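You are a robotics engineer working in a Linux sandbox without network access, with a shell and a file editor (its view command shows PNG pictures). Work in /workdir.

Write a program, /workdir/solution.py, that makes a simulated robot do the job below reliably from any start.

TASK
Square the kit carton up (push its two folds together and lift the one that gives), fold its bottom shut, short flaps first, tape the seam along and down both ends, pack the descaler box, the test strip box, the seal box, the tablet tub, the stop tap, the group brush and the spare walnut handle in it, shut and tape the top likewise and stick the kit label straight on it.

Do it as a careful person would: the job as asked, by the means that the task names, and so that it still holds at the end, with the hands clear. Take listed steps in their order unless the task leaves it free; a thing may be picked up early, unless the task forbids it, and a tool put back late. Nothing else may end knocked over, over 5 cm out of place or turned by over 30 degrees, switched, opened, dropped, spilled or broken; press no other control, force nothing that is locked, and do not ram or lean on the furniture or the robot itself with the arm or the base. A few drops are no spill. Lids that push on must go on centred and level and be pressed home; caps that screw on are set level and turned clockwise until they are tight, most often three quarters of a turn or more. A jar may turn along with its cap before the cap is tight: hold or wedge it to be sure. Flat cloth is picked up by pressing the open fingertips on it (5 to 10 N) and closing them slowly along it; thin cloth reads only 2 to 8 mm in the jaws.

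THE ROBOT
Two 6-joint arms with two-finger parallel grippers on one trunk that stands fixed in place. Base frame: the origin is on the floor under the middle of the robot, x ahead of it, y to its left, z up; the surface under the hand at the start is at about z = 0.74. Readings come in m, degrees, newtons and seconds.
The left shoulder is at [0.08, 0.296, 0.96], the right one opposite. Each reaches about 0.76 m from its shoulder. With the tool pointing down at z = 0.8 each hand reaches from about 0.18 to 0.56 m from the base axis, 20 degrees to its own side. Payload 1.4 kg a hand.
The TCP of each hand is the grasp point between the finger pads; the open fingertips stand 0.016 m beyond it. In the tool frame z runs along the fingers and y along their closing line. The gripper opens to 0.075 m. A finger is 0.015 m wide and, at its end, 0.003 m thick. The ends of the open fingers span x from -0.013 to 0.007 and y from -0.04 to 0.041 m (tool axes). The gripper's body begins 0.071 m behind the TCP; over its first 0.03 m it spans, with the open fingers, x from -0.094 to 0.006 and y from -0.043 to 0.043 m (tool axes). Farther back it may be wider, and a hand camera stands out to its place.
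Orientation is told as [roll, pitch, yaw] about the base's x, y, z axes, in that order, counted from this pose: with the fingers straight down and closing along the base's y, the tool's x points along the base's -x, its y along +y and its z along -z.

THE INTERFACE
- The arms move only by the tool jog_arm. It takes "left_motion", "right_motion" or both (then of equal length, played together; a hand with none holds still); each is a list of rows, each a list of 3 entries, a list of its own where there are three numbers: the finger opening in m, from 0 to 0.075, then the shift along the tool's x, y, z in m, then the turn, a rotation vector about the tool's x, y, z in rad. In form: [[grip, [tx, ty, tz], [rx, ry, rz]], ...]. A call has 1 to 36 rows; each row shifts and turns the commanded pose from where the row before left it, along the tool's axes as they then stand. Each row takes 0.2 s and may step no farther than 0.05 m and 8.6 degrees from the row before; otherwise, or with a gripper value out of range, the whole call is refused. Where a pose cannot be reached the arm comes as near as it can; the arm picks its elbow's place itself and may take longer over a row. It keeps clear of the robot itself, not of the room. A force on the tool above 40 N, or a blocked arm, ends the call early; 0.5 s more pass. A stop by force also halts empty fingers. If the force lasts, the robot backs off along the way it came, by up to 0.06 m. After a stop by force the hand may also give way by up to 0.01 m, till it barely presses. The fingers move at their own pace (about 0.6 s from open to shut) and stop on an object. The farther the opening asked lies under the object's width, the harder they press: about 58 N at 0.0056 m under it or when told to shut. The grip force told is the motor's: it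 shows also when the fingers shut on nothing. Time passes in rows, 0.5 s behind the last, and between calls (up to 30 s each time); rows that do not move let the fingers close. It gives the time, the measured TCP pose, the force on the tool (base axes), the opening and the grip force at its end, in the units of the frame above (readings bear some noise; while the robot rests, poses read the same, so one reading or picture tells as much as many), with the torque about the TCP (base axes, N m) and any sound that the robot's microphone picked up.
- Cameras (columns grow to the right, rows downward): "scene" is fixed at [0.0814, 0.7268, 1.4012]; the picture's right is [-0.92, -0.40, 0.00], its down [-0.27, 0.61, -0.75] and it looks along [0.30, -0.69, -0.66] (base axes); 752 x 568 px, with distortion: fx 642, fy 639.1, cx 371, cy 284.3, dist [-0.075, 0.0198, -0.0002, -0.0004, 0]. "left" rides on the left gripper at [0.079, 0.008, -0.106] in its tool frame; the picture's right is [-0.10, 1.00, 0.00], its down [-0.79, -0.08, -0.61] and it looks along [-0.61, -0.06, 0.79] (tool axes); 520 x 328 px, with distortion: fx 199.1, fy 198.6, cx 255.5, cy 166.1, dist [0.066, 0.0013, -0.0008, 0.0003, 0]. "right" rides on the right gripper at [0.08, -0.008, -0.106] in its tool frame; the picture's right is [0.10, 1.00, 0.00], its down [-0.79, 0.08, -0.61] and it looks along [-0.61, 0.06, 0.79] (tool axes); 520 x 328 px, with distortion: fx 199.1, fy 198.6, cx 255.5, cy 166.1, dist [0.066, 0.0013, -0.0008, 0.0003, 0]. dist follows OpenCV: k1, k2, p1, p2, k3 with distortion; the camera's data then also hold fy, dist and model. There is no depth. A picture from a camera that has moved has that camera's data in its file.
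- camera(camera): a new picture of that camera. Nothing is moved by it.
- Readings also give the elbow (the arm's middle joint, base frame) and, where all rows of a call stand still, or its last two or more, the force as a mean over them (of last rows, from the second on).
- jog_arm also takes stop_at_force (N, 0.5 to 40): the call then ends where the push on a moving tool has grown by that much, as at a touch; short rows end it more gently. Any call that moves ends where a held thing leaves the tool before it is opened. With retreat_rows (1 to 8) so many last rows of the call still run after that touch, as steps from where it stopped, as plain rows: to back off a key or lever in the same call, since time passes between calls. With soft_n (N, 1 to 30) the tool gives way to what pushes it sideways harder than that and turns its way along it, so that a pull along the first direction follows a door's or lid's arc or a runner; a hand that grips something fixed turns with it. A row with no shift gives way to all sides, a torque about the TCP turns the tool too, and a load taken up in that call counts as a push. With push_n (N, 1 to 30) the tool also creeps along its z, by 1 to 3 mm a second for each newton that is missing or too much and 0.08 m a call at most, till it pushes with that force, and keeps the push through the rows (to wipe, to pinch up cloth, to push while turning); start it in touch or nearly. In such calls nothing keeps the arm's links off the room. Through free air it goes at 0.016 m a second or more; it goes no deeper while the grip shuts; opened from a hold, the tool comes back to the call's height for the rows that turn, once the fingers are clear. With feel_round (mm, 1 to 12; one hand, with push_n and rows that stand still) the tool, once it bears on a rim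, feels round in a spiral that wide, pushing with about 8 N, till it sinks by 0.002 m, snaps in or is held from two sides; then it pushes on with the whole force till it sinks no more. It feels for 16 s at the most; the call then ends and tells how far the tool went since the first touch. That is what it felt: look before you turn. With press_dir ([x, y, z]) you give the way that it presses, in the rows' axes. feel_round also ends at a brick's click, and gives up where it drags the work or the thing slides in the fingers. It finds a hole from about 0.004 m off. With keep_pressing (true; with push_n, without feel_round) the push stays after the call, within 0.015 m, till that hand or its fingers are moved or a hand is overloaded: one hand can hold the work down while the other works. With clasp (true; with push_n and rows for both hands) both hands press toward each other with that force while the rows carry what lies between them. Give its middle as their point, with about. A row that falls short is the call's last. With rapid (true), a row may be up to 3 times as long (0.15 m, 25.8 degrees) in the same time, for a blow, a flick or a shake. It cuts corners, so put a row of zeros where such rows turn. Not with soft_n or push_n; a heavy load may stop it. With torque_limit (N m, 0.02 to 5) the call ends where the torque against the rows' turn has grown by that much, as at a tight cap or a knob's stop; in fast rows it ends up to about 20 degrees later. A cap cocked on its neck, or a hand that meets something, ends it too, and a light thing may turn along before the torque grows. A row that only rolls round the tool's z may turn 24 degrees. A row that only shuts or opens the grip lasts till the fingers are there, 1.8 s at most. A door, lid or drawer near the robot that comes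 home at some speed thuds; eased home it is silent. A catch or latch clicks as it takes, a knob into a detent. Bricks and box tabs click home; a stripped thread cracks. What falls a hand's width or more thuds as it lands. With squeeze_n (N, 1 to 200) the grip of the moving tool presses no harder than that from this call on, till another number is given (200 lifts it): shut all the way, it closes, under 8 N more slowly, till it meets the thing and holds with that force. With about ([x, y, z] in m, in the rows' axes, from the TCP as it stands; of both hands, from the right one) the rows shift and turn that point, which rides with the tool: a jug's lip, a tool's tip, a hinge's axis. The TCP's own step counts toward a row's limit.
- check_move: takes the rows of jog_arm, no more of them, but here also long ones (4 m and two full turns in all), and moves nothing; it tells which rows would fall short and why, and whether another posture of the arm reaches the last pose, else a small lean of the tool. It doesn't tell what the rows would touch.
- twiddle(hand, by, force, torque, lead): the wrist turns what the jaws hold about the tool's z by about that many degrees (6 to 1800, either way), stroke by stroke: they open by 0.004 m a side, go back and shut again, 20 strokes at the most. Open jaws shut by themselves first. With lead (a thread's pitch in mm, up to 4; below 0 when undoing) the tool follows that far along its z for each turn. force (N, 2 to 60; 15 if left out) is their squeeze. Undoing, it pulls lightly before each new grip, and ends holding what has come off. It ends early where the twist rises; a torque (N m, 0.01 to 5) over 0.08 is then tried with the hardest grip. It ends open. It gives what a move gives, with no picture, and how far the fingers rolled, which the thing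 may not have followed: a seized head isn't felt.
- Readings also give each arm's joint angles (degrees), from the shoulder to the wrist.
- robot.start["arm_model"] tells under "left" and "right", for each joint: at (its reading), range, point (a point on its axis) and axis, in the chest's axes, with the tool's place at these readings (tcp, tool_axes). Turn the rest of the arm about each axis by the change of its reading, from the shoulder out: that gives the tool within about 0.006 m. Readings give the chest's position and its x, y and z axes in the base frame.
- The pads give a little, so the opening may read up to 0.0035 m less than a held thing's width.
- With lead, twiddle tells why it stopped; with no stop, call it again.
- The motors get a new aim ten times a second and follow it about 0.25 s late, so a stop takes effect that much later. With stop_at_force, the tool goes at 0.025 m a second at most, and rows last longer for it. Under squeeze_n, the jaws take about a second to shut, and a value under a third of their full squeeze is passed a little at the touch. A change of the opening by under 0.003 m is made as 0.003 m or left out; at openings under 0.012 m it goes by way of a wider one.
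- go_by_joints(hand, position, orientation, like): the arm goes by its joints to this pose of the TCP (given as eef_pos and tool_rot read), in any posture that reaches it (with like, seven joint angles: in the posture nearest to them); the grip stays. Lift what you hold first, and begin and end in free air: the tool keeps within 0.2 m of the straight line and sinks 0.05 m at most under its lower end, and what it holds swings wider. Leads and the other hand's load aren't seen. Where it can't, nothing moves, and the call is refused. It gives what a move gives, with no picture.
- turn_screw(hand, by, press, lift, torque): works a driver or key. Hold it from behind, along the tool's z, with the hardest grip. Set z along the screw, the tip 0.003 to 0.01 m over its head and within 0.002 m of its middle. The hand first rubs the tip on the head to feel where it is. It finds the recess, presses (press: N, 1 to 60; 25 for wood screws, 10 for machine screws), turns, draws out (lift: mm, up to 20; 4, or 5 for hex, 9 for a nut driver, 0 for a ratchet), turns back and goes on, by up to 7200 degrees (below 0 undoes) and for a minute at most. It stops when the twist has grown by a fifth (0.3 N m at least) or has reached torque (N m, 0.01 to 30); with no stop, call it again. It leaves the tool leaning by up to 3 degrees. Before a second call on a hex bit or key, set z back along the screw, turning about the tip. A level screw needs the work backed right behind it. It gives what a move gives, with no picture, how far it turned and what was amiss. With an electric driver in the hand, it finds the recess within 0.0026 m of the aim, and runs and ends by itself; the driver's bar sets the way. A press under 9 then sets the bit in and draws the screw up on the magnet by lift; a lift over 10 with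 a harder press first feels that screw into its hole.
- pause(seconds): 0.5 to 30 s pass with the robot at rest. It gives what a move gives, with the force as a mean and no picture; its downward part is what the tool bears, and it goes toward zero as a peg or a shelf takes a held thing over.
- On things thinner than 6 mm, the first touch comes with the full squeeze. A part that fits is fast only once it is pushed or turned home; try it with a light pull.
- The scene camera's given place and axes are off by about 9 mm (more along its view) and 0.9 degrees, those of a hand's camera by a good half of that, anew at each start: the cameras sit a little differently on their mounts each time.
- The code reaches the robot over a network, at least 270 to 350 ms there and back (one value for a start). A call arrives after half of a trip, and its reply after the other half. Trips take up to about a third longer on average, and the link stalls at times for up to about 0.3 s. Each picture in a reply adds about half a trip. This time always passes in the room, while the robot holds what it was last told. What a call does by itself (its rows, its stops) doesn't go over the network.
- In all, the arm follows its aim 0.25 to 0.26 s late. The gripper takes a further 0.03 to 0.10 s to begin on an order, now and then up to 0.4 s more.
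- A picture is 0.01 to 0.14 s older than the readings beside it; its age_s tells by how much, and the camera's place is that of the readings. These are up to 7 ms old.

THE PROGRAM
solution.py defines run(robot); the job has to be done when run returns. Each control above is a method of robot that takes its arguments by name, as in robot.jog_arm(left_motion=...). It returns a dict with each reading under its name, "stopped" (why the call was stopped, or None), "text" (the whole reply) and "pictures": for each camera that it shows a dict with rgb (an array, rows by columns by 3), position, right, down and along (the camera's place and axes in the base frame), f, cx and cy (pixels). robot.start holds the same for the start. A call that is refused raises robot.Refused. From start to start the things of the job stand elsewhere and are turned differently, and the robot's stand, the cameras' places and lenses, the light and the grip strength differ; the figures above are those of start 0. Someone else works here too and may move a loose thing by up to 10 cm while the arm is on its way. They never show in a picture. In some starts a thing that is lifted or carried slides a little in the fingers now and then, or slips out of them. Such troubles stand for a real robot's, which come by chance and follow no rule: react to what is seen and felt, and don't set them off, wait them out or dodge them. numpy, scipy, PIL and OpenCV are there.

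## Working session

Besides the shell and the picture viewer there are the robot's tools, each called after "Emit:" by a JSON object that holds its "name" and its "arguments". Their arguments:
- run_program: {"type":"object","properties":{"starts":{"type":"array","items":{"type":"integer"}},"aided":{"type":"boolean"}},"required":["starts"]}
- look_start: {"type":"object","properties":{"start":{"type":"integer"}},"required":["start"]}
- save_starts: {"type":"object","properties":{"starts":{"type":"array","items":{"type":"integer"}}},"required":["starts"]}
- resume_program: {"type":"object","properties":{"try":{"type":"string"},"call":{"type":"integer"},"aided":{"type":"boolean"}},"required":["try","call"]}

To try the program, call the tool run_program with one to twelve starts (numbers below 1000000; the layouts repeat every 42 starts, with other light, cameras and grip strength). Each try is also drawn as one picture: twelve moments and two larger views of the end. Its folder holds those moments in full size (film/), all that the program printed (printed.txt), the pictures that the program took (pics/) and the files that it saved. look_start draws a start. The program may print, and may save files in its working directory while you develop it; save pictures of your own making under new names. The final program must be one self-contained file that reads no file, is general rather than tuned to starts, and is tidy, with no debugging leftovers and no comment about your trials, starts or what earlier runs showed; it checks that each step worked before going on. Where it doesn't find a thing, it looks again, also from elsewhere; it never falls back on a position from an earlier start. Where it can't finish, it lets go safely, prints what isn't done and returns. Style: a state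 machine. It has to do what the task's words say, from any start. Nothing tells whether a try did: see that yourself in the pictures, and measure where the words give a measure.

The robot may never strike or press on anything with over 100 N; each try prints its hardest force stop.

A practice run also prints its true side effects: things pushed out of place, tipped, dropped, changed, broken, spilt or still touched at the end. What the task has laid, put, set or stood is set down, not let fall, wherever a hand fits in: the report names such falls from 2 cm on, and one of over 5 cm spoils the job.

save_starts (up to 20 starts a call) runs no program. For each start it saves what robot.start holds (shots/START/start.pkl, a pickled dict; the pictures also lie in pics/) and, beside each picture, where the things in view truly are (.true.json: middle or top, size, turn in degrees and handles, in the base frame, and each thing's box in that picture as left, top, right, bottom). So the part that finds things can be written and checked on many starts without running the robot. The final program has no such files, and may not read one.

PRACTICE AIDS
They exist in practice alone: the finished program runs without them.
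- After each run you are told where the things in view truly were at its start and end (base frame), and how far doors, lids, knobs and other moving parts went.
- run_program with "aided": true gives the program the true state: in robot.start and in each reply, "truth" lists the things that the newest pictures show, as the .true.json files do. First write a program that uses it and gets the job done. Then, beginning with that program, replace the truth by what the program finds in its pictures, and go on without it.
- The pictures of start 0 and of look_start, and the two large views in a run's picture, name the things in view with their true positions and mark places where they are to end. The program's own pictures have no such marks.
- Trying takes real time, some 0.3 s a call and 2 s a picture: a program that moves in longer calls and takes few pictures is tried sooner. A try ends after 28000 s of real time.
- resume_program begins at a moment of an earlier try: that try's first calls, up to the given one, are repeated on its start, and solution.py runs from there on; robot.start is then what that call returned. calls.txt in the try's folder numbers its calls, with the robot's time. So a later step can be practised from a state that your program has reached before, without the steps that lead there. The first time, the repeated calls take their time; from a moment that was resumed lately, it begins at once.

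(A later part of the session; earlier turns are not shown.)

```bash
cd /workdir && cat src/fold.py | sed -n 195,356p
```

```text
    def push_square(self):
        """Pushes the two folds together, and the short walls on past upright, so that they stay square."""
        carton, left, right = self.carton, self.left, self.right
        u, first = carton.along, carton.skew
        along = lambda skew: np.interp(skew, (15, 45, 60, 90, 110, 135), (8, 6.5, 5.5, 3.5, 2, 1))
        down = lambda skew: np.interp(skew, (15, 45, 60, 90, 100, 120, 135), (0, 1.5, 2, 4, 6, 5, 4))
        stop = lambda force: stop_pose(carton).pushing(force * u - 2 * Z)

        def push(skew, along, down):
            pose, touch = fork_pose(carton, skew, np.interp(skew, (2, 10, 60, 90, 135), (0.008, 0.016, 0.022, 0.024, 0.034)))
            return pose.pushing(-along * u - down * Z, touch)

        def squeeze(skews, share=1.0):
            self.play({left: [stop(share * along(skew)) for skew in skews],
                       right: [push(skew, share * along(skew), share * down(skew)) for skew in skews]})
        ready = push(first, 0, 0) + 0.02 * u
        self.swing_both({left: stop_pose(carton, 0.018, 0.05).opened(0.0), right: (ready + 0.05 * Z).opened(OPEN)})
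        self.settle(left, right, within=0.003)
        self.both({left: stop_pose(carton, 0.018, 0.003), right: ready}, 5)
        for force in (2, along(first)):
            self.both({left: stop(force), right: push(first, force, 0)}, 6)
        midway = max(52.0, first + 5)
        squeeze(steps(first, midway, 2.5))
        if norm(left.pose.tip - right.pose.tip) > norm(left.aim.tip - right.aim.tip) + 0.024:
            squeeze(steps(midway, first, 5), 0.2)
            self.both({left: stop_pose(carton, 0.025, 0.05), right: ready + 0.02 * Z})
            return
        squeeze(steps(midway, max(100.0, midway + 3), 2.5))
        self.move(left, stop_pose(carton, 0.04, 0.04), stop_pose(carton, 0.14, 0.1, 15))
        self.play({right: [push(skew, along(skew), down(skew)) for skew in steps(100, 136, 3)]})
        self.pause(2)
        self.play({right: [push(skew, 0, np.interp(skew, (95, 130), (-3, 2))) for skew in steps(136, 85, 5)]})
        self.move(right, right.aim.slack() + 0.05 * (u + Z))

    def roll_plan(self, carton, x):
        """For rolling the carton away from the robot by a quarter turn: the way of the point between the hands,
        as (point, long axis, pitch), and the carton after it."""
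        below = carton.middle[2] - TABLE
        ahead = WIDTH / 2 + BOARD if carton.standing else LONG_HINGE + (BOARD / 2 if carton.shut else FLAP)
        first = carton.middle - 0.035 * carton.across
        way = []
        for angle, lift in [(0, 0), (0, 0.005)] + [(a, 0.012) for a in range(5, 91, 5)] + [(90, 0.006), (90, 0), (90, -0.005)]:
            share = min(angle / 60, 1.0)
            place = first + vec(angle / 90 * (x - first[0]), -share * first[1], 0)
            point = on_table(place, below * cos(angle) + (ahead + 0.035) * sin(angle) + lift)
            way.append((point, heading(carton.yaw + share * (-90 - carton.yaw)), 37 + angle))
        if carton.standing:
            return way, Carton(on_table((x, 0)), -90.0, 90.0, shut=True)
        return way, Carton(on_table((x, 0)), -90.0, carton.skew, standing=True, shut=carton.shut)

    def clasps(self, carton):
        return self.each(lambda hand: [clasp_pose(hand, *at) for at in self.roll_plan(carton, 0.38)[0][:13:4]])

    def roll(self):
        """Clasps the carton by its short walls, off their middle, and lets it turn between the fingertips."""
        def leaving(hand, way):
            point, u, pitch = way[-2]
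            return [clasp_pose(hand, point + 0.003 * Z, u, pitch - 5, 0.018), clasp_pose(hand, point + 0.03 * Z, u, pitch - 45, 0.06)]

        def poses(x):
            way = self.roll_plan(self.carton, x)[0]
            return self.each(lambda hand: [clasp_pose(hand, *at) for at in way[10::5]] + leaving(hand, way))
        places = [x for x in np.arange(0.32, 0.45, 0.01) if x > self.edges[0][0] + 0.11]
        x, _ = self.easiest(places, poses, lambda x: abs(x - 0.37) / 50, without=["carton"])
        way, after = self.roll_plan(self.carton, x)
        first, u, pitch = way[0]
        pressing = lambda hand, point, u, pitch: clasp_pose(hand, point, u, pitch).pushing(4 * hand.arm.side * u + 0.5 * Z)
        self.swing_both(self.each(lambda hand: clasp_pose(hand, first + 0.07 * Z, u, pitch + 15, 0.04).opened(0.0)))
        self.both(self.each(lambda hand: clasp_pose(hand, first, u, pitch, 0.025)))
        self.settle(self.left, self.right, within=0.003)
        self.both(self.each(lambda hand: pressing(hand, *way[0])), 8)
        self.carton, self.or_else = after, [self.carton]
        self.play(self.each(lambda hand: [pressing(hand, *at) for at in way[1:]]))
        self.both(self.each(lambda hand: leaving(hand, way)[0]), 4)
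        self.both(self.each(lambda hand: leaving(hand, way)[1]))

    def steer(self, goal):
        """Takes the open carton by both short flaps, squares it and slides it to a new place."""
        start = self.carton
        self.swing_both(self.each(lambda hand: short_pinch(hand, start, 0.06).opened(0.045)))
        self.settle(self.left, self.right, within=0.003)
        self.both(self.each(lambda hand: short_pinch(hand, start)), 4)
        self.play(self.each(lambda hand: [hand.aim.opened(0.0)]), squeeze_n=30)
        gripped = all(hand.gap > 0.001 for hand in self.hands.values())
        if gripped:
            self.track(self.each(lambda hand: [short_pinch(hand, carton) for carton in start.way_to(goal, goal)]), chunk=4, most=6.0, within=0.004)
            self.carton = goal
        self.play(self.each(lambda hand: [hand.aim.opened(0.045)]))
        self.both(self.each(lambda hand: short_pinch(hand, self.carton, 0.06)))
        if not gripped:
            raise Trouble("the short flaps were not gripped")

    def fold_short(self, farthest=135):
        """Folds both short flaps at once, and well past level, as they spring back."""
        carton = self.carton
        force = lambda fold: np.interp(fold, (0, 15, 90, 135), (1, 5.5, 5.5, 7.5))
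        ready = lambda hand: short_push(hand, carton, 0) - 0.012 * hand.arm.side * carton.along
        self.swing_both(self.each(lambda hand: (ready(hand) + 0.055 * Z).opened(0.045)))
        self.settle(self.left, self.right, within=0.003)
        self.both(self.each(ready), 4)
        self.play(self.each(lambda hand: [short_push(hand, carton, fold, force(fold)) for fold in (0, *steps(0, farthest, 5))]))
        self.carton = replace(carton, folds=(0.0, 70.0, 0.0, 70.0))
        self.play(self.each(lambda hand: [short_push(hand, carton, fold) for fold in steps(farthest, 60, 8)]))
        self.both(self.each(lambda hand: astride(hand, carton, -0.055, 0.06, 0.008)))

    def crease_short(self, farthest=152):
        """Squeezes each short flap against its wall so far that it springs back to level."""
        carton, depth = self.carton, 0.032
        self.swing_both(self.each(lambda hand: astride(hand, carton, -0.09, 0.06, 0.008)))
        self.both(self.each(lambda hand: astride(hand, carton, -0.04, 0.06, 0.008)))
        self.settle(self.left, self.right, within=0.002)
        self.play(self.each(lambda hand: [astride(hand, carton, deep, 0.06, 0.008).pushing(np.interp(deep, (-0.02, 0), (0, -6)) * Z)
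                                          for deep in steps(-0.04, depth, 0.008)]))
        self.track(self.each(lambda hand: [astride(hand, carton, depth, gap).pushing(-5 * Z) for gap in (0.05, 0.042, 0.034, 0.034)]),
                   within=0.002, most=5.0, squeeze_n=200)
        hinge = carton.middle[2] + SHORT_HINGE
        gap = lambda hand: BOARD + (hinge - hand.pose.tip[2]) * np.tan(np.radians(180 - farthest))
        self.play(self.each(lambda hand: [astride(hand, carton, depth, gap(hand)).pushing(-5 * Z)] * 2))
        self.play(self.each(lambda hand: [astride(hand, carton, depth, gap, 0.004) for gap in (0.036, 0.05)]
                            + [astride(hand, carton, deep, 0.06, 0.008) for deep in steps(depth, -0.09, 0.02)]))
        self.carton = replace(carton, folds=(carton.folds[0], 90.0, carton.folds[2], 90.0))

    def bend_long(self, side, farthest, goal=None):
        """Pinches a long flap and bends it over; with a goal, then slides the carton there by it."""
        carton, left = self.carton, self.left
        first = carton.folds[1 - side]
        self.make_way(left)
        self.swing(left, long_pinch(carton, side, first, -0.03).opened(0.04))
        self.settle(left, within=0.003)
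        self.move(left, long_pinch(carton, side, first), step=0.015)
        self.set_grip(left, 0.0, squeeze_n=200)
        if left.gap < 0.001:
            self.set_grip(left, 0.04)
            self.move(left, long_pinch(carton, side, first, -0.03))
            raise Trouble("a long flap was not gripped")
        self.play({left: [long_pinch(carton, side, fold, lead=min(fold, 5)).pushing(-5 * Z) for fold in (first, *steps(first, farthest, 5))]})
        rest = 0.55 * farthest
        self.play({left: [long_pinch(carton, side, fold).pushing(-2 * Z) for fold in steps(farthest, rest, 5)]})
        if goal is not None:
            self.track({left: [long_pinch(moved, side, rest) for moved in carton.way_to(goal, goal)]}, within=0.004)
            carton = goal
        self.set_grip(left, 0.035)
        self.move(left, long_pinch(carton, side, rest, -0.035))
        folds = list(carton.folds)
        folds[1 - side] = rest
        self.carton = replace(carton, folds=tuple(folds))

    def press_long(self):
        """Pushes both long flaps down together; returns whether they went all the way."""
        carton = self.carton
        first = min(carton.folds[0], carton.folds[2]) - 5
        outward = lambda hand: hand.arm.side * carton.across
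        self.swing_both(self.each(lambda hand: (long_push(hand, carton, first) + 0.03 * Z + 0.035 * outward(hand)).opened(0.0)))
        self.settle(self.left, self.right, within=0.003)
        self.both(self.each(lambda hand: long_push(hand, carton, first) + 0.012 * outward(hand)))
        force = lambda fold: np.interp(fold - first, (5, 25, 70), (0, 4.5, 6))
        self.track(self.each(lambda hand: [long_push(hand, carton, fold, force(fold)) for fold in steps(first, 90, 4)]), most=6.0, within=0.006)
        down = max(hand.pose.tip[2] for hand in self.hands.values()) < carton.top[2] + 0.014
        self.play(self.each(lambda hand: [long_push(hand, carton, fold) for fold in (80, 70, 60, 50)]))
        self.both(self.each(lambda hand: hand.aim + 0.05 * Z + 0.06 * outward(hand)))
        self.carton = replace(carton, folds=(47.0, carton.folds[1], 47.0, carton.folds[3]))
        return down
```

```bash
cd /workdir; wc -l src/*.py; cat src/ORDER
```

```text
   166 src/camera.py
   219 src/carry.py
   242 src/core.py
   193 src/dev.py
     6 src/devtail.py
   356 src/fold.py
   321 src/job.py
   102 src/label.py
   230 src/motion.py
    73 src/pack.py
   121 src/plan.py
   167 src/survey.py
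   194 src/tape.py
   384 src/things.py
  2774 total
core.py
plan.py
motion.py
camera.py
things.py
survey.py
carry.py
fold.py
tape.py
pack.py
label.py
job.py
```

```bash
cd /workdir; cat src/fold.py
```

```text
# ---------------------------------------------------------------- squaring, turning and folding the carton

ASIDE, FORK_ASIDE = 0.047, 0.035      # how far on the near side of the middle the fingers touch short flaps and folds


def flap_axes(inward, edge, lean_in, lean_along):
    """The tool across a flap, fingers down; they lean to point inward and along its edge."""
    return turn(np.cross(inward, Z), lean_in) @ turn(np.cross(edge, Z), lean_along) @ tool_axes(-Z, -edge)


def on_flap(carton, inward, fold, radius, outside=0.0):
    """The point on an upper flap's middle line at this radius from its hinge, and the way it moves in folding."""
    short = abs(inward @ carton.along) > 0.7
    hinge = carton.middle + (SHORT_HINGE if short else LONG_HINGE) * Z - ((LENGTH if short else WIDTH) + BOARD) / 2 * inward
    way = cos(fold) * inward - sin(fold) * Z
    return hinge + radius * (cos(fold) * Z + sin(fold) * inward) - outside * way, way


def press_pose(hand, point):
    """Shut fingers that stand on a point. The farther and higher it is, the more they lean."""
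    reach = point - hand.arm.base
    out = heading(bearing(reach))
    return tip_at(point, tool_axes(-Z + np.interp(norm(reach[:2]) + 0.6 * reach[2], (0.36, 0.52), (0.2, 0.6)) * out, -out))


def fork_pose(carton, skew, depth):
    """The open right hand with the fold that lifts on its lower finger, `depth` from the tip."""
    u, pitch = carton.along, 68
    slope = lambda degrees: cos(degrees) * u + sin(degrees) * Z
    touch = (carton.at + LENGTH / 2 * u + BOARD * Z - FORK_ASIDE * carton.across + WIDTH * slope(skew)
             + BOARD * slope(skew - 90) - depth * slope(max(skew, pitch)))
    fingers = np.interp(skew, (60, 125), (0.3, 0.4)) * carton.across - slope(pitch)
    return tip_at(touch + OPEN / 2 * slope(pitch + 90), tool_axes(fingers, -carton.across)), touch


def pin_pose(carton, outside, height):
    """The left hand's shut fingers at the near edge, where the lower flap stands out from under the upper one."""
    u, w = carton.along, carton.across
    return tip_at(carton.at - 0.03 * u - (LONG_HINGE + FLAP + outside) * w + height * Z, tool_axes(-Z + 0.47 * w + 0.27 * u, -u))


def stop_pose(carton, away=0.0, height=0.001, lean=37):
    """The left hand's shut fingers against the fold that stays down."""
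    u, w = carton.along, carton.across
    return tip_at(carton.at - (LENGTH / 2 + away) * u - FORK_ASIDE * w + height * Z, tool_axes(sin(lean) * u - cos(lean) * Z, -w))


def clasp_pose(hand, point, u, pitch, away=0.0):
    """Shut fingers on a short wall; the point is the middle between both hands."""
    s = hand.arm.side
    lean = turn(-u, pitch) @ np.cross(Z, u)
    return tip_at(point - s * (LENGTH / 2 + BOARD / 2 + away) * u, tool_axes(cos(74) * lean + sin(74) * s * u, s * u))


def short_pinch(hand, carton, raised=0.0):
    """The fingers on both sides of the upright short flap on this hand's side."""
    edge = heading(carton.yaw + carton.skew)
    inward = hand.arm.side * np.cross(edge, Z)
    point = carton.middle + (SHORT_HINGE + FLAP - 0.02 + raised) * Z - hand.arm.side * (LENGTH + BOARD) / 2 * carton.along
    return Pose(point, flap_axes(inward, edge, 0, 20))


def short_push(hand, carton, fold, force=0.0):
    """The end of the outer finger's pad on a short flap. As the hand sinks, it keeps near the near long flap,
    which then fits in under the camera's arm."""
    inward = hand.arm.side * carton.along
    touch, way = on_flap(carton, inward, fold, 0.06, BOARD / 2)
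    touch = touch + 0.002 * inward - np.interp(fold, (0, 45), (0.02, ASIDE)) * carton.across
    R = flap_axes(inward, carton.across, np.interp(fold, (0, 60, 90, 130), (15, 22, 22, 12)), np.interp(fold, (60, 110), (12, 0)))
    gap = np.interp(fold, (70, 105), (0.045, 0.016))
    return tip_at(touch + gap / 2 * np.sign(R[:, 1] @ inward) * R[:, 1], R).opened(gap).pushing(force * way, touch)


def astride(hand, carton, depth, gap, clear=0.0):
    """Open fingers astride a short wall: the outer one so far clear of it, the inner one on its folded flap."""
    inward = hand.arm.side * carton.along
    middle = on_flap(carton, inward, 0, -depth)[0] + ((gap - BOARD) / 2 - clear) * inward - ASIDE * carton.across
    return tip_at(middle, flap_axes(inward, carton.across, 0, np.interp(depth, (-0.05, 0.0), (15, 0)))).opened(gap)


def long_pinch(carton, side, fold, depth=0.03, lead=0.0):
    """The left hand's fingers on both sides of the near (side 1) or far (side -1) long flap."""
    inward = side * carton.across
    return tip_at(on_flap(carton, inward, fold, FLAP - depth)[0], flap_axes(inward, carton.along, -fold - lead, 25))


def long_push(hand, carton, fold, force=0.0):
    """Shut fingers on a long flap: the left ones on the far flap, the right ones on the near flap."""
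    s, u = hand.arm.side, carton.along
    inward = -s * carton.across
    touch, way = on_flap(carton, inward, fold, np.interp(fold, (30, 90), (0.07, 0.064)), BOARD / 2)
    fingers = -Z + 0.4 * inward + 0.9 * u if s > 0 else -Z + 0.7 * inward - 0.4 * u
    return tip_at(touch - s * np.interp(fold, (35, 55, 85), (0.015, 0.025, 0.04)) * u, tool_axes(fingers, -X)).pushing(force * way)


def steps(first, last, size):
    """Even steps from the first value (left out) to the last."""
    return np.linspace(first, last, int(np.ceil(abs(last - first) / size)) + 1)[1:]


class Folder(Carrier):
    """The robot as it works on the carton."""

    def each(self, pose_of):
        return {hand: pose_of(hand) for hand in self.hands.values()}

    def swing_both(self, poses):
        for hand, pose in poses.items():
            self.swing(hand, pose)

    def spots(self, yaws):
        """The carton, square, at free places in the middle of the table."""
        places = product(np.arange(0.36, 0.5, 0.01), np.arange(-0.04, 0.05, 0.02), yaws)
        return [replace(self.carton.moved(x, y, yaw), skew=90.0) for x, y, yaw in places if x > self.edges[0][0] + 0.105
                and gap_between(block(vec(x, y), yaw, (0.25, 0.18, 0)), self.standing_about()) > 0.015]

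    def slide(self, *goals):
        """Presses on the flat or shut carton with both hands and slides it to these places in turn."""
        start = self.carton
        if start.skew > 45:
            height, ys = start.block()[2][2], (-0.065, -0.04, 0.04, 0.065) if start.standing else (-0.03, 0.03)
            spots = [(vec(-x, y, height), vec(x, -y, height)) for x in (0.095, 0.07) for y in ys]
        else:
            spots = [(vec(a, y, 0.009), vec(a + 0.24, y, 0.01)) for a in (-0.09, -0.03, 0.02) for y in (0.0, -0.08, 0.04)]

        def paths(spot, cartons):
            return {hand: [press_pose(hand, carton.at + turn(Z, carton.yaw) @ point) for carton in cartons]
                    for hand, point in zip(self.hands.values(), spot)}
        spot, _ = self.easiest(spots, lambda spot: paths(spot, (start, start.towards(goals[0], 0.5), *goals)), without=["carton"])
        way = paths(spot, start.way_to(*goals))
        self.swing_both(self.each(lambda hand: (way[hand][0] + 0.035 * Z).opened(0.0)))
        self.settle(self.left, self.right, within=0.003)
        force = (-8.0 if start.shut else -5.0) * Z
        self.both(self.each(lambda hand: way[hand][0].pushing(force)), 6)
        felt = self.each(lambda hand: np.clip((hand.pose.p - hand.aim.p) @ Z, -0.005, 0.003) * Z)
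        self.track(self.each(lambda hand: [pose.pushing(force) + felt[hand] for pose in way[hand]]), chunk=5, most=0.9 * norm(force), within=0.004)
        self.both(self.each(lambda hand: way[hand][-1] + 0.04 * Z), 4)
        self.carton = goals[-1]

    def pin_down(self, outside, height):
        """Lowers the left fingertips at the flat carton's near edge and then presses; returns their height."""
        pose = pin_pose(self.carton, outside, height)
        self.move(self.left, pose, step=0.003)
        self.both({self.left: pose.pushing(0.5 * self.carton.across - 7 * Z)}, 4)
        return self.left.pose.tip[2] - TABLE

    def pin(self):
        """Feels for the strip of the lower sheet that stands out and presses on it; returns its felt height."""
        carton, left = self.carton, self.left
        table = self.pin_down(0.016, 0.001)
        inside, clear = 0.009, 0.0058
        for _ in range(4):
            self.move(left, left.aim.slack(), pin_pose(carton, 0.016, table + 0.02))
            hover = table + clear
            for outside in np.linspace(0.014, -inside, 4):
                self.move(left, pin_pose(carton, outside, hover), step=0.004)
                hover += 0.7 * (TABLE + table + clear - left.pose.tip[2])
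            height = self.pin_down(-inside, table + 0.0025)
            if height > table + 0.0055:
                clear -= 0.001
            elif height < table + 0.0008:
                inside, clear = inside + 0.004, clear + 0.0005
            else:
                return height
        return None

    def break_open(self):
        """Holds the lower sheet down by its edge and pushes the right fold toward the left one, so that it rises.
        Returns whether the hold lasted."""
        carton, left, right = self.carton, self.left, self.right

        def push(skew, share=1.0):
            pose, touch = fork_pose(carton, skew, np.interp(skew, (10, 60), (0.007, 0.018)))
            along, up = np.interp(skew, (2, 25, 60), (3.5, 4, 3.8)), np.interp(skew, (2, 25, 60), (1, 0.6, -0.3))
            return pose.pushing(share * (up * Z - along * (carton.along + 0.45 * carton.across)), touch)
        ready = push(2).slack() + 0.015 * carton.along
        self.swing_both({left: pin_pose(carton, 0.016, 0.04).opened(0.0), right: (ready + 0.05 * Z).opened(OPEN)})
        self.settle(left, right, within=0.002)
        self.both({left: pin_pose(carton, 0.016, 0.012), right: ready.pushing(-0.5 * Z)}, 5)
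        strip = self.pin()
        holding = lambda: strip is not None and left.pose.tip[2] > TABLE + strip - 0.0013
        if holding():
            self.move(right, push(2), step=0.008)
            self.play({right: [push(skew) for skew in steps(2, 35, 3)]})
        held = holding()
        if held:
            self.play({right: [push(skew) for skew in steps(35, 60, 3)]})
            self.play({right: [push(skew, np.interp(skew, (15, 60), (0.1, 0.8))) for skew in steps(60, 10, 5)]})
        elif strip is not None:
            self.play({right: [push(skew, 0) for skew in steps(35, 5, 5)]})
        self.move(right, right.aim.slack() + 0.03 * carton.along + 0.01 * Z, right.aim.slack() + 0.03 * carton.along + 0.06 * Z)
        self.move(left, left.pose + 0.003 * Z, pin_pose(carton, 0.005, 0.06), step=0.015)
        return held

    def push_square(self):
        """Pushes the two folds together, and the short walls on past upright, so that they stay square."""
        carton, left, right = self.carton, self.left, self.right
        u, first = carton.along, carton.skew
        along = lambda skew: np.interp(skew, (15, 45, 60, 90, 110, 135), (8, 6.5, 5.5, 3.5, 2, 1))
        down = lambda skew: np.interp(skew, (15, 45, 60, 90, 100, 120, 135), (0, 1.5, 2, 4, 6, 5, 4))
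        stop = lambda force: stop_pose(carton).pushing(force * u - 2 * Z)

        def push(skew, along, down):
            pose, touch = fork_pose(carton, skew, np.interp(skew, (2, 10, 60, 90, 135), (0.008, 0.016, 0.022, 0.024, 0.034)))
            return pose.pushing(-along * u - down * Z, touch)

        def squeeze(skews, share=1.0):
            self.play({left: [stop(share * along(skew)) for skew in skews],
                       right: [push(skew, share * along(skew), share * down(skew)) for skew in skews]})
        ready = push(first, 0, 0) + 0.02 * u
        self.swing_both({left: stop_pose(carton, 0.018, 0.05).opened(0.0), right: (ready + 0.05 * Z).opened(OPEN)})
        self.settle(left, right, within=0.003)
        self.both({left: stop_pose(carton, 0.018, 0.003), right: ready}, 5)
        for force in (2, along(first)):
            self.both({left: stop(force), right: push(first, force, 0)}, 6)
        midway = max(52.0, first + 5)
        squeeze(steps(first, midway, 2.5))
        if norm(left.pose.tip - right.pose.tip) > norm(left.aim.tip - right.aim.tip) + 0.024:
            squeeze(steps(midway, first, 5), 0.2)
            self.both({left: stop_pose(carton, 0.025, 0.05), right: ready + 0.02 * Z})
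            return
        squeeze(steps(midway, max(100.0, midway + 3), 2.5))
        self.move(left, stop_pose(carton, 0.04, 0.04), stop_pose(carton, 0.14, 0.1, 15))
        self.play({right: [push(skew, along(skew), down(skew)) for skew in steps(100, 136, 3)]})
        self.pause(2)
        self.play({right: [push(skew, 0, np.interp(skew, (95, 130), (-3, 2))) for skew in steps(136, 85, 5)]})
        self.move(right, right.aim.slack() + 0.05 * (u + Z))

    def roll_plan(self, carton, x):
        """For rolling the carton away from the robot by a quarter turn: the way of the point between the hands,
        as (point, long axis, pitch), and the carton after it."""
        below = carton.middle[2] - TABLE
        ahead = WIDTH / 2 + BOARD if carton.standing else LONG_HINGE + (BOARD / 2 if carton.shut else FLAP)
        first = carton.middle - 0.035 * carton.across
        way = []
        for angle, lift in [(0, 0), (0, 0.005)] + [(a, 0.012) for a in range(5, 91, 5)] + [(90, 0.006), (90, 0), (90, -0.005)]:
            share = min(angle / 60, 1.0)
            place = first + vec(angle / 90 * (x - first[0]), -share * first[1], 0)
            point = on_table(place, below * cos(angle) + (ahead + 0.035) * sin(angle) + lift)
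            way.append((point, heading(carton.yaw + share * (-90 - carton.yaw)), 37 + angle))
        if carton.standing:
            return way, Carton(on_table((x, 0)), -90.0, 90.0, shut=True)
        return way, Carton(on_table((x, 0)), -90.0, carton.skew, standing=True, shut=carton.shut)

    def clasps(self, carton):
        return self.each(lambda hand: [clasp_pose(hand, *at) for at in self.roll_plan(carton, 0.38)[0][:13:4]])

    def roll(self):
        """Clasps the carton by its short walls, off their middle, and lets it turn between the fingertips."""
        def leaving(hand, way):
            point, u, pitch = way[-2]
            return [clasp_pose(hand, point + 0.003 * Z, u, pitch - 5, 0.018), clasp_pose(hand, point + 0.03 * Z, u, pitch - 45, 0.06)]

        def poses(x):
            way = self.roll_plan(self.carton, x)[0]
            return self.each(lambda hand: [clasp_pose(hand, *at) for at in way[10::5]] + leaving(hand, way))
        places = [x for x in np.arange(0.32, 0.45, 0.01) if x > self.edges[0][0] + 0.11]
        x, _ = self.easiest(places, poses, lambda x: abs(x - 0.37) / 50, without=["carton"])
        way, after = self.roll_plan(self.carton, x)
        first, u, pitch = way[0]
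        pressing = lambda hand, point, u, pitch: clasp_pose(hand, point, u, pitch).pushing(4 * hand.arm.side * u + 0.5 * Z)
        self.swing_both(self.each(lambda hand: clasp_pose(hand, first + 0.07 * Z, u, pitch + 15, 0.04).opened(0.0)))
        self.both(self.each(lambda hand: clasp_pose(hand, first, u, pitch, 0.025)))
        self.settle(self.left, self.right, within=0.003)
        self.both(self.each(lambda hand: pressing(hand, *way[0])), 8)
        self.carton, self.or_else = after, [self.carton]
        self.play(self.each(lambda hand: [pressing(hand, *at) for at in way[1:]]))
        self.both(self.each(lambda hand: leaving(hand, way)[0]), 4)
        self.both(self.each(lambda hand: leaving(hand, way)[1]))

    def steer(self, goal):
        """Takes the open carton by both short flaps, squares it and slides it to a new place."""
        start = self.carton
        self.swing_both(self.each(lambda hand: short_pinch(hand, start, 0.06).opened(0.045)))
        self.settle(self.left, self.right, within=0.003)
        self.both(self.each(lambda hand: short_pinch(hand, start)), 4)
        self.play(self.each(lambda hand: [hand.aim.opened(0.0)]), squeeze_n=30)
        gripped = all(hand.gap > 0.001 for hand in self.hands.values())
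        if gripped:
            self.track(self.each(lambda hand: [short_pinch(hand, carton) for carton in start.way_to(goal, goal)]), chunk=4, most=6.0, within=0.004)
            self.carton = goal
        self.play(self.each(lambda hand: [hand.aim.opened(0.045)]))
        self.both(self.each(lambda hand: short_pinch(hand, self.carton, 0.06)))
        if not gripped:
            raise Trouble("the short flaps were not gripped")

    def fold_short(self, farthest=135):
        """Folds both short flaps at once, and well past level, as they spring back."""
        carton = self.carton
        force = lambda fold: np.interp(fold, (0, 15, 90, 135), (1, 5.5, 5.5, 7.5))
        ready = lambda hand: short_push(hand, carton, 0) - 0.012 * hand.arm.side * carton.along
        self.swing_both(self.each(lambda hand: (ready(hand) + 0.055 * Z).opened(0.045)))
        self.settle(self.left, self.right, within=0.003)
        self.both(self.each(ready), 4)
        self.play(self.each(lambda hand: [short_push(hand, carton, fold, force(fold)) for fold in (0, *steps(0, farthest, 5))]))
        self.carton = replace(carton, folds=(0.0, 70.0, 0.0, 70.0))
        self.play(self.each(lambda hand: [short_push(hand, carton, fold) for fold in steps(farthest, 60, 8)]))
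        self.both(self.each(lambda hand: astride(hand, carton, -0.055, 0.06, 0.008)))

    def crease_short(self, farthest=152):
        """Squeezes each short flap against its wall so far that it springs back to level."""
        carton, depth = self.carton, 0.032
        self.swing_both(self.each(lambda hand: astride(hand, carton, -0.09, 0.06, 0.008)))
        self.both(self.each(lambda hand: astride(hand, carton, -0.04, 0.06, 0.008)))
        self.settle(self.left, self.right, within=0.002)
        self.play(self.each(lambda hand: [astride(hand, carton, deep, 0.06, 0.008).pushing(np.interp(deep, (-0.02, 0), (0, -6)) * Z)
                                          for deep in steps(-0.04, depth, 0.008)]))
        self.track(self.each(lambda hand: [astride(hand, carton, depth, gap).pushing(-5 * Z) for gap in (0.05, 0.042, 0.034, 0.034)]),
                   within=0.002, most=5.0, squeeze_n=200)
        hinge = carton.middle[2] + SHORT_HINGE
        gap = lambda hand: BOARD + (hinge - hand.pose.tip[2]) * np.tan(np.radians(180 - farthest))
        self.play(self.each(lambda hand: [astride(hand, carton, depth, gap(hand)).pushing(-5 * Z)] * 2))
        self.play(self.each(lambda hand: [astride(hand, carton, depth, gap, 0.004) for gap in (0.036, 0.05)]
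                            + [astride(hand, carton, deep, 0.06, 0.008) for deep in steps(depth, -0.09, 0.02)]))
        self.carton = replace(carton, folds=(carton.folds[0], 90.0, carton.folds[2], 90.0))

    def bend_long(self, side, farthest, goal=None):
        """Pinches a long flap and bends it over; with a goal, then slides the carton there by it."""
        carton, left = self.carton, self.left
        first = carton.folds[1 - side]
        self.make_way(left)
        self.swing(left, long_pinch(carton, side, first, -0.03).opened(0.04))
        self.settle(left, within=0.003)
        self.move(left, long_pinch(carton, side, first), step=0.015)
        self.set_grip(left, 0.0, squeeze_n=200)
        if left.gap < 0.001:
            self.set_grip(left, 0.04)
            self.move(left, long_pinch(carton, side, first, -0.03))
            raise Trouble("a long flap was not gripped")
        self.play({left: [long_pinch(carton, side, fold, lead=min(fold, 5)).pushing(-5 * Z) for fold in (first, *steps(first, farthest, 5))]})
        rest = 0.55 * farthest
        self.play({left: [long_pinch(carton, side, fold).pushing(-2 * Z) for fold in steps(farthest, rest, 5)]})
        if goal is not None:
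            self.track({left: [long_pinch(moved, side, rest) for moved in carton.way_to(goal, goal)]}, within=0.004)
            carton = goal
        self.set_grip(left, 0.035)
        self.move(left, long_pinch(carton, side, rest, -0.035))
        folds = list(carton.folds)
        folds[1 - side] = rest
        self.carton = replace(carton, folds=tuple(folds))

    def press_long(self):
        """Pushes both long flaps down together; returns whether they went all the way."""
        carton = self.carton
        first = min(carton.folds[0], carton.folds[2]) - 5
        outward = lambda hand: hand.arm.side * carton.across
        self.swing_both(self.each(lambda hand: (long_push(hand, carton, first) + 0.03 * Z + 0.035 * outward(hand)).opened(0.0)))
        self.settle(self.left, self.right, within=0.003)
        self.both(self.each(lambda hand: long_push(hand, carton, first) + 0.012 * outward(hand)))
        force = lambda fold: np.interp(fold - first, (5, 25, 70), (0, 4.5, 6))
        self.track(self.each(lambda hand: [long_push(hand, carton, fold, force(fold)) for fold in steps(first, 90, 4)]), most=6.0, within=0.006)
        down = max(hand.pose.tip[2] for hand in self.hands.values()) < carton.top[2] + 0.014
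        self.play(self.each(lambda hand: [long_push(hand, carton, fold) for fold in (80, 70, 60, 50)]))
        self.both(self.each(lambda hand: hand.aim + 0.05 * Z + 0.06 * outward(hand)))
        self.carton = replace(carton, folds=(47.0, carton.folds[1], 47.0, carton.folds[3]))
        return down
```

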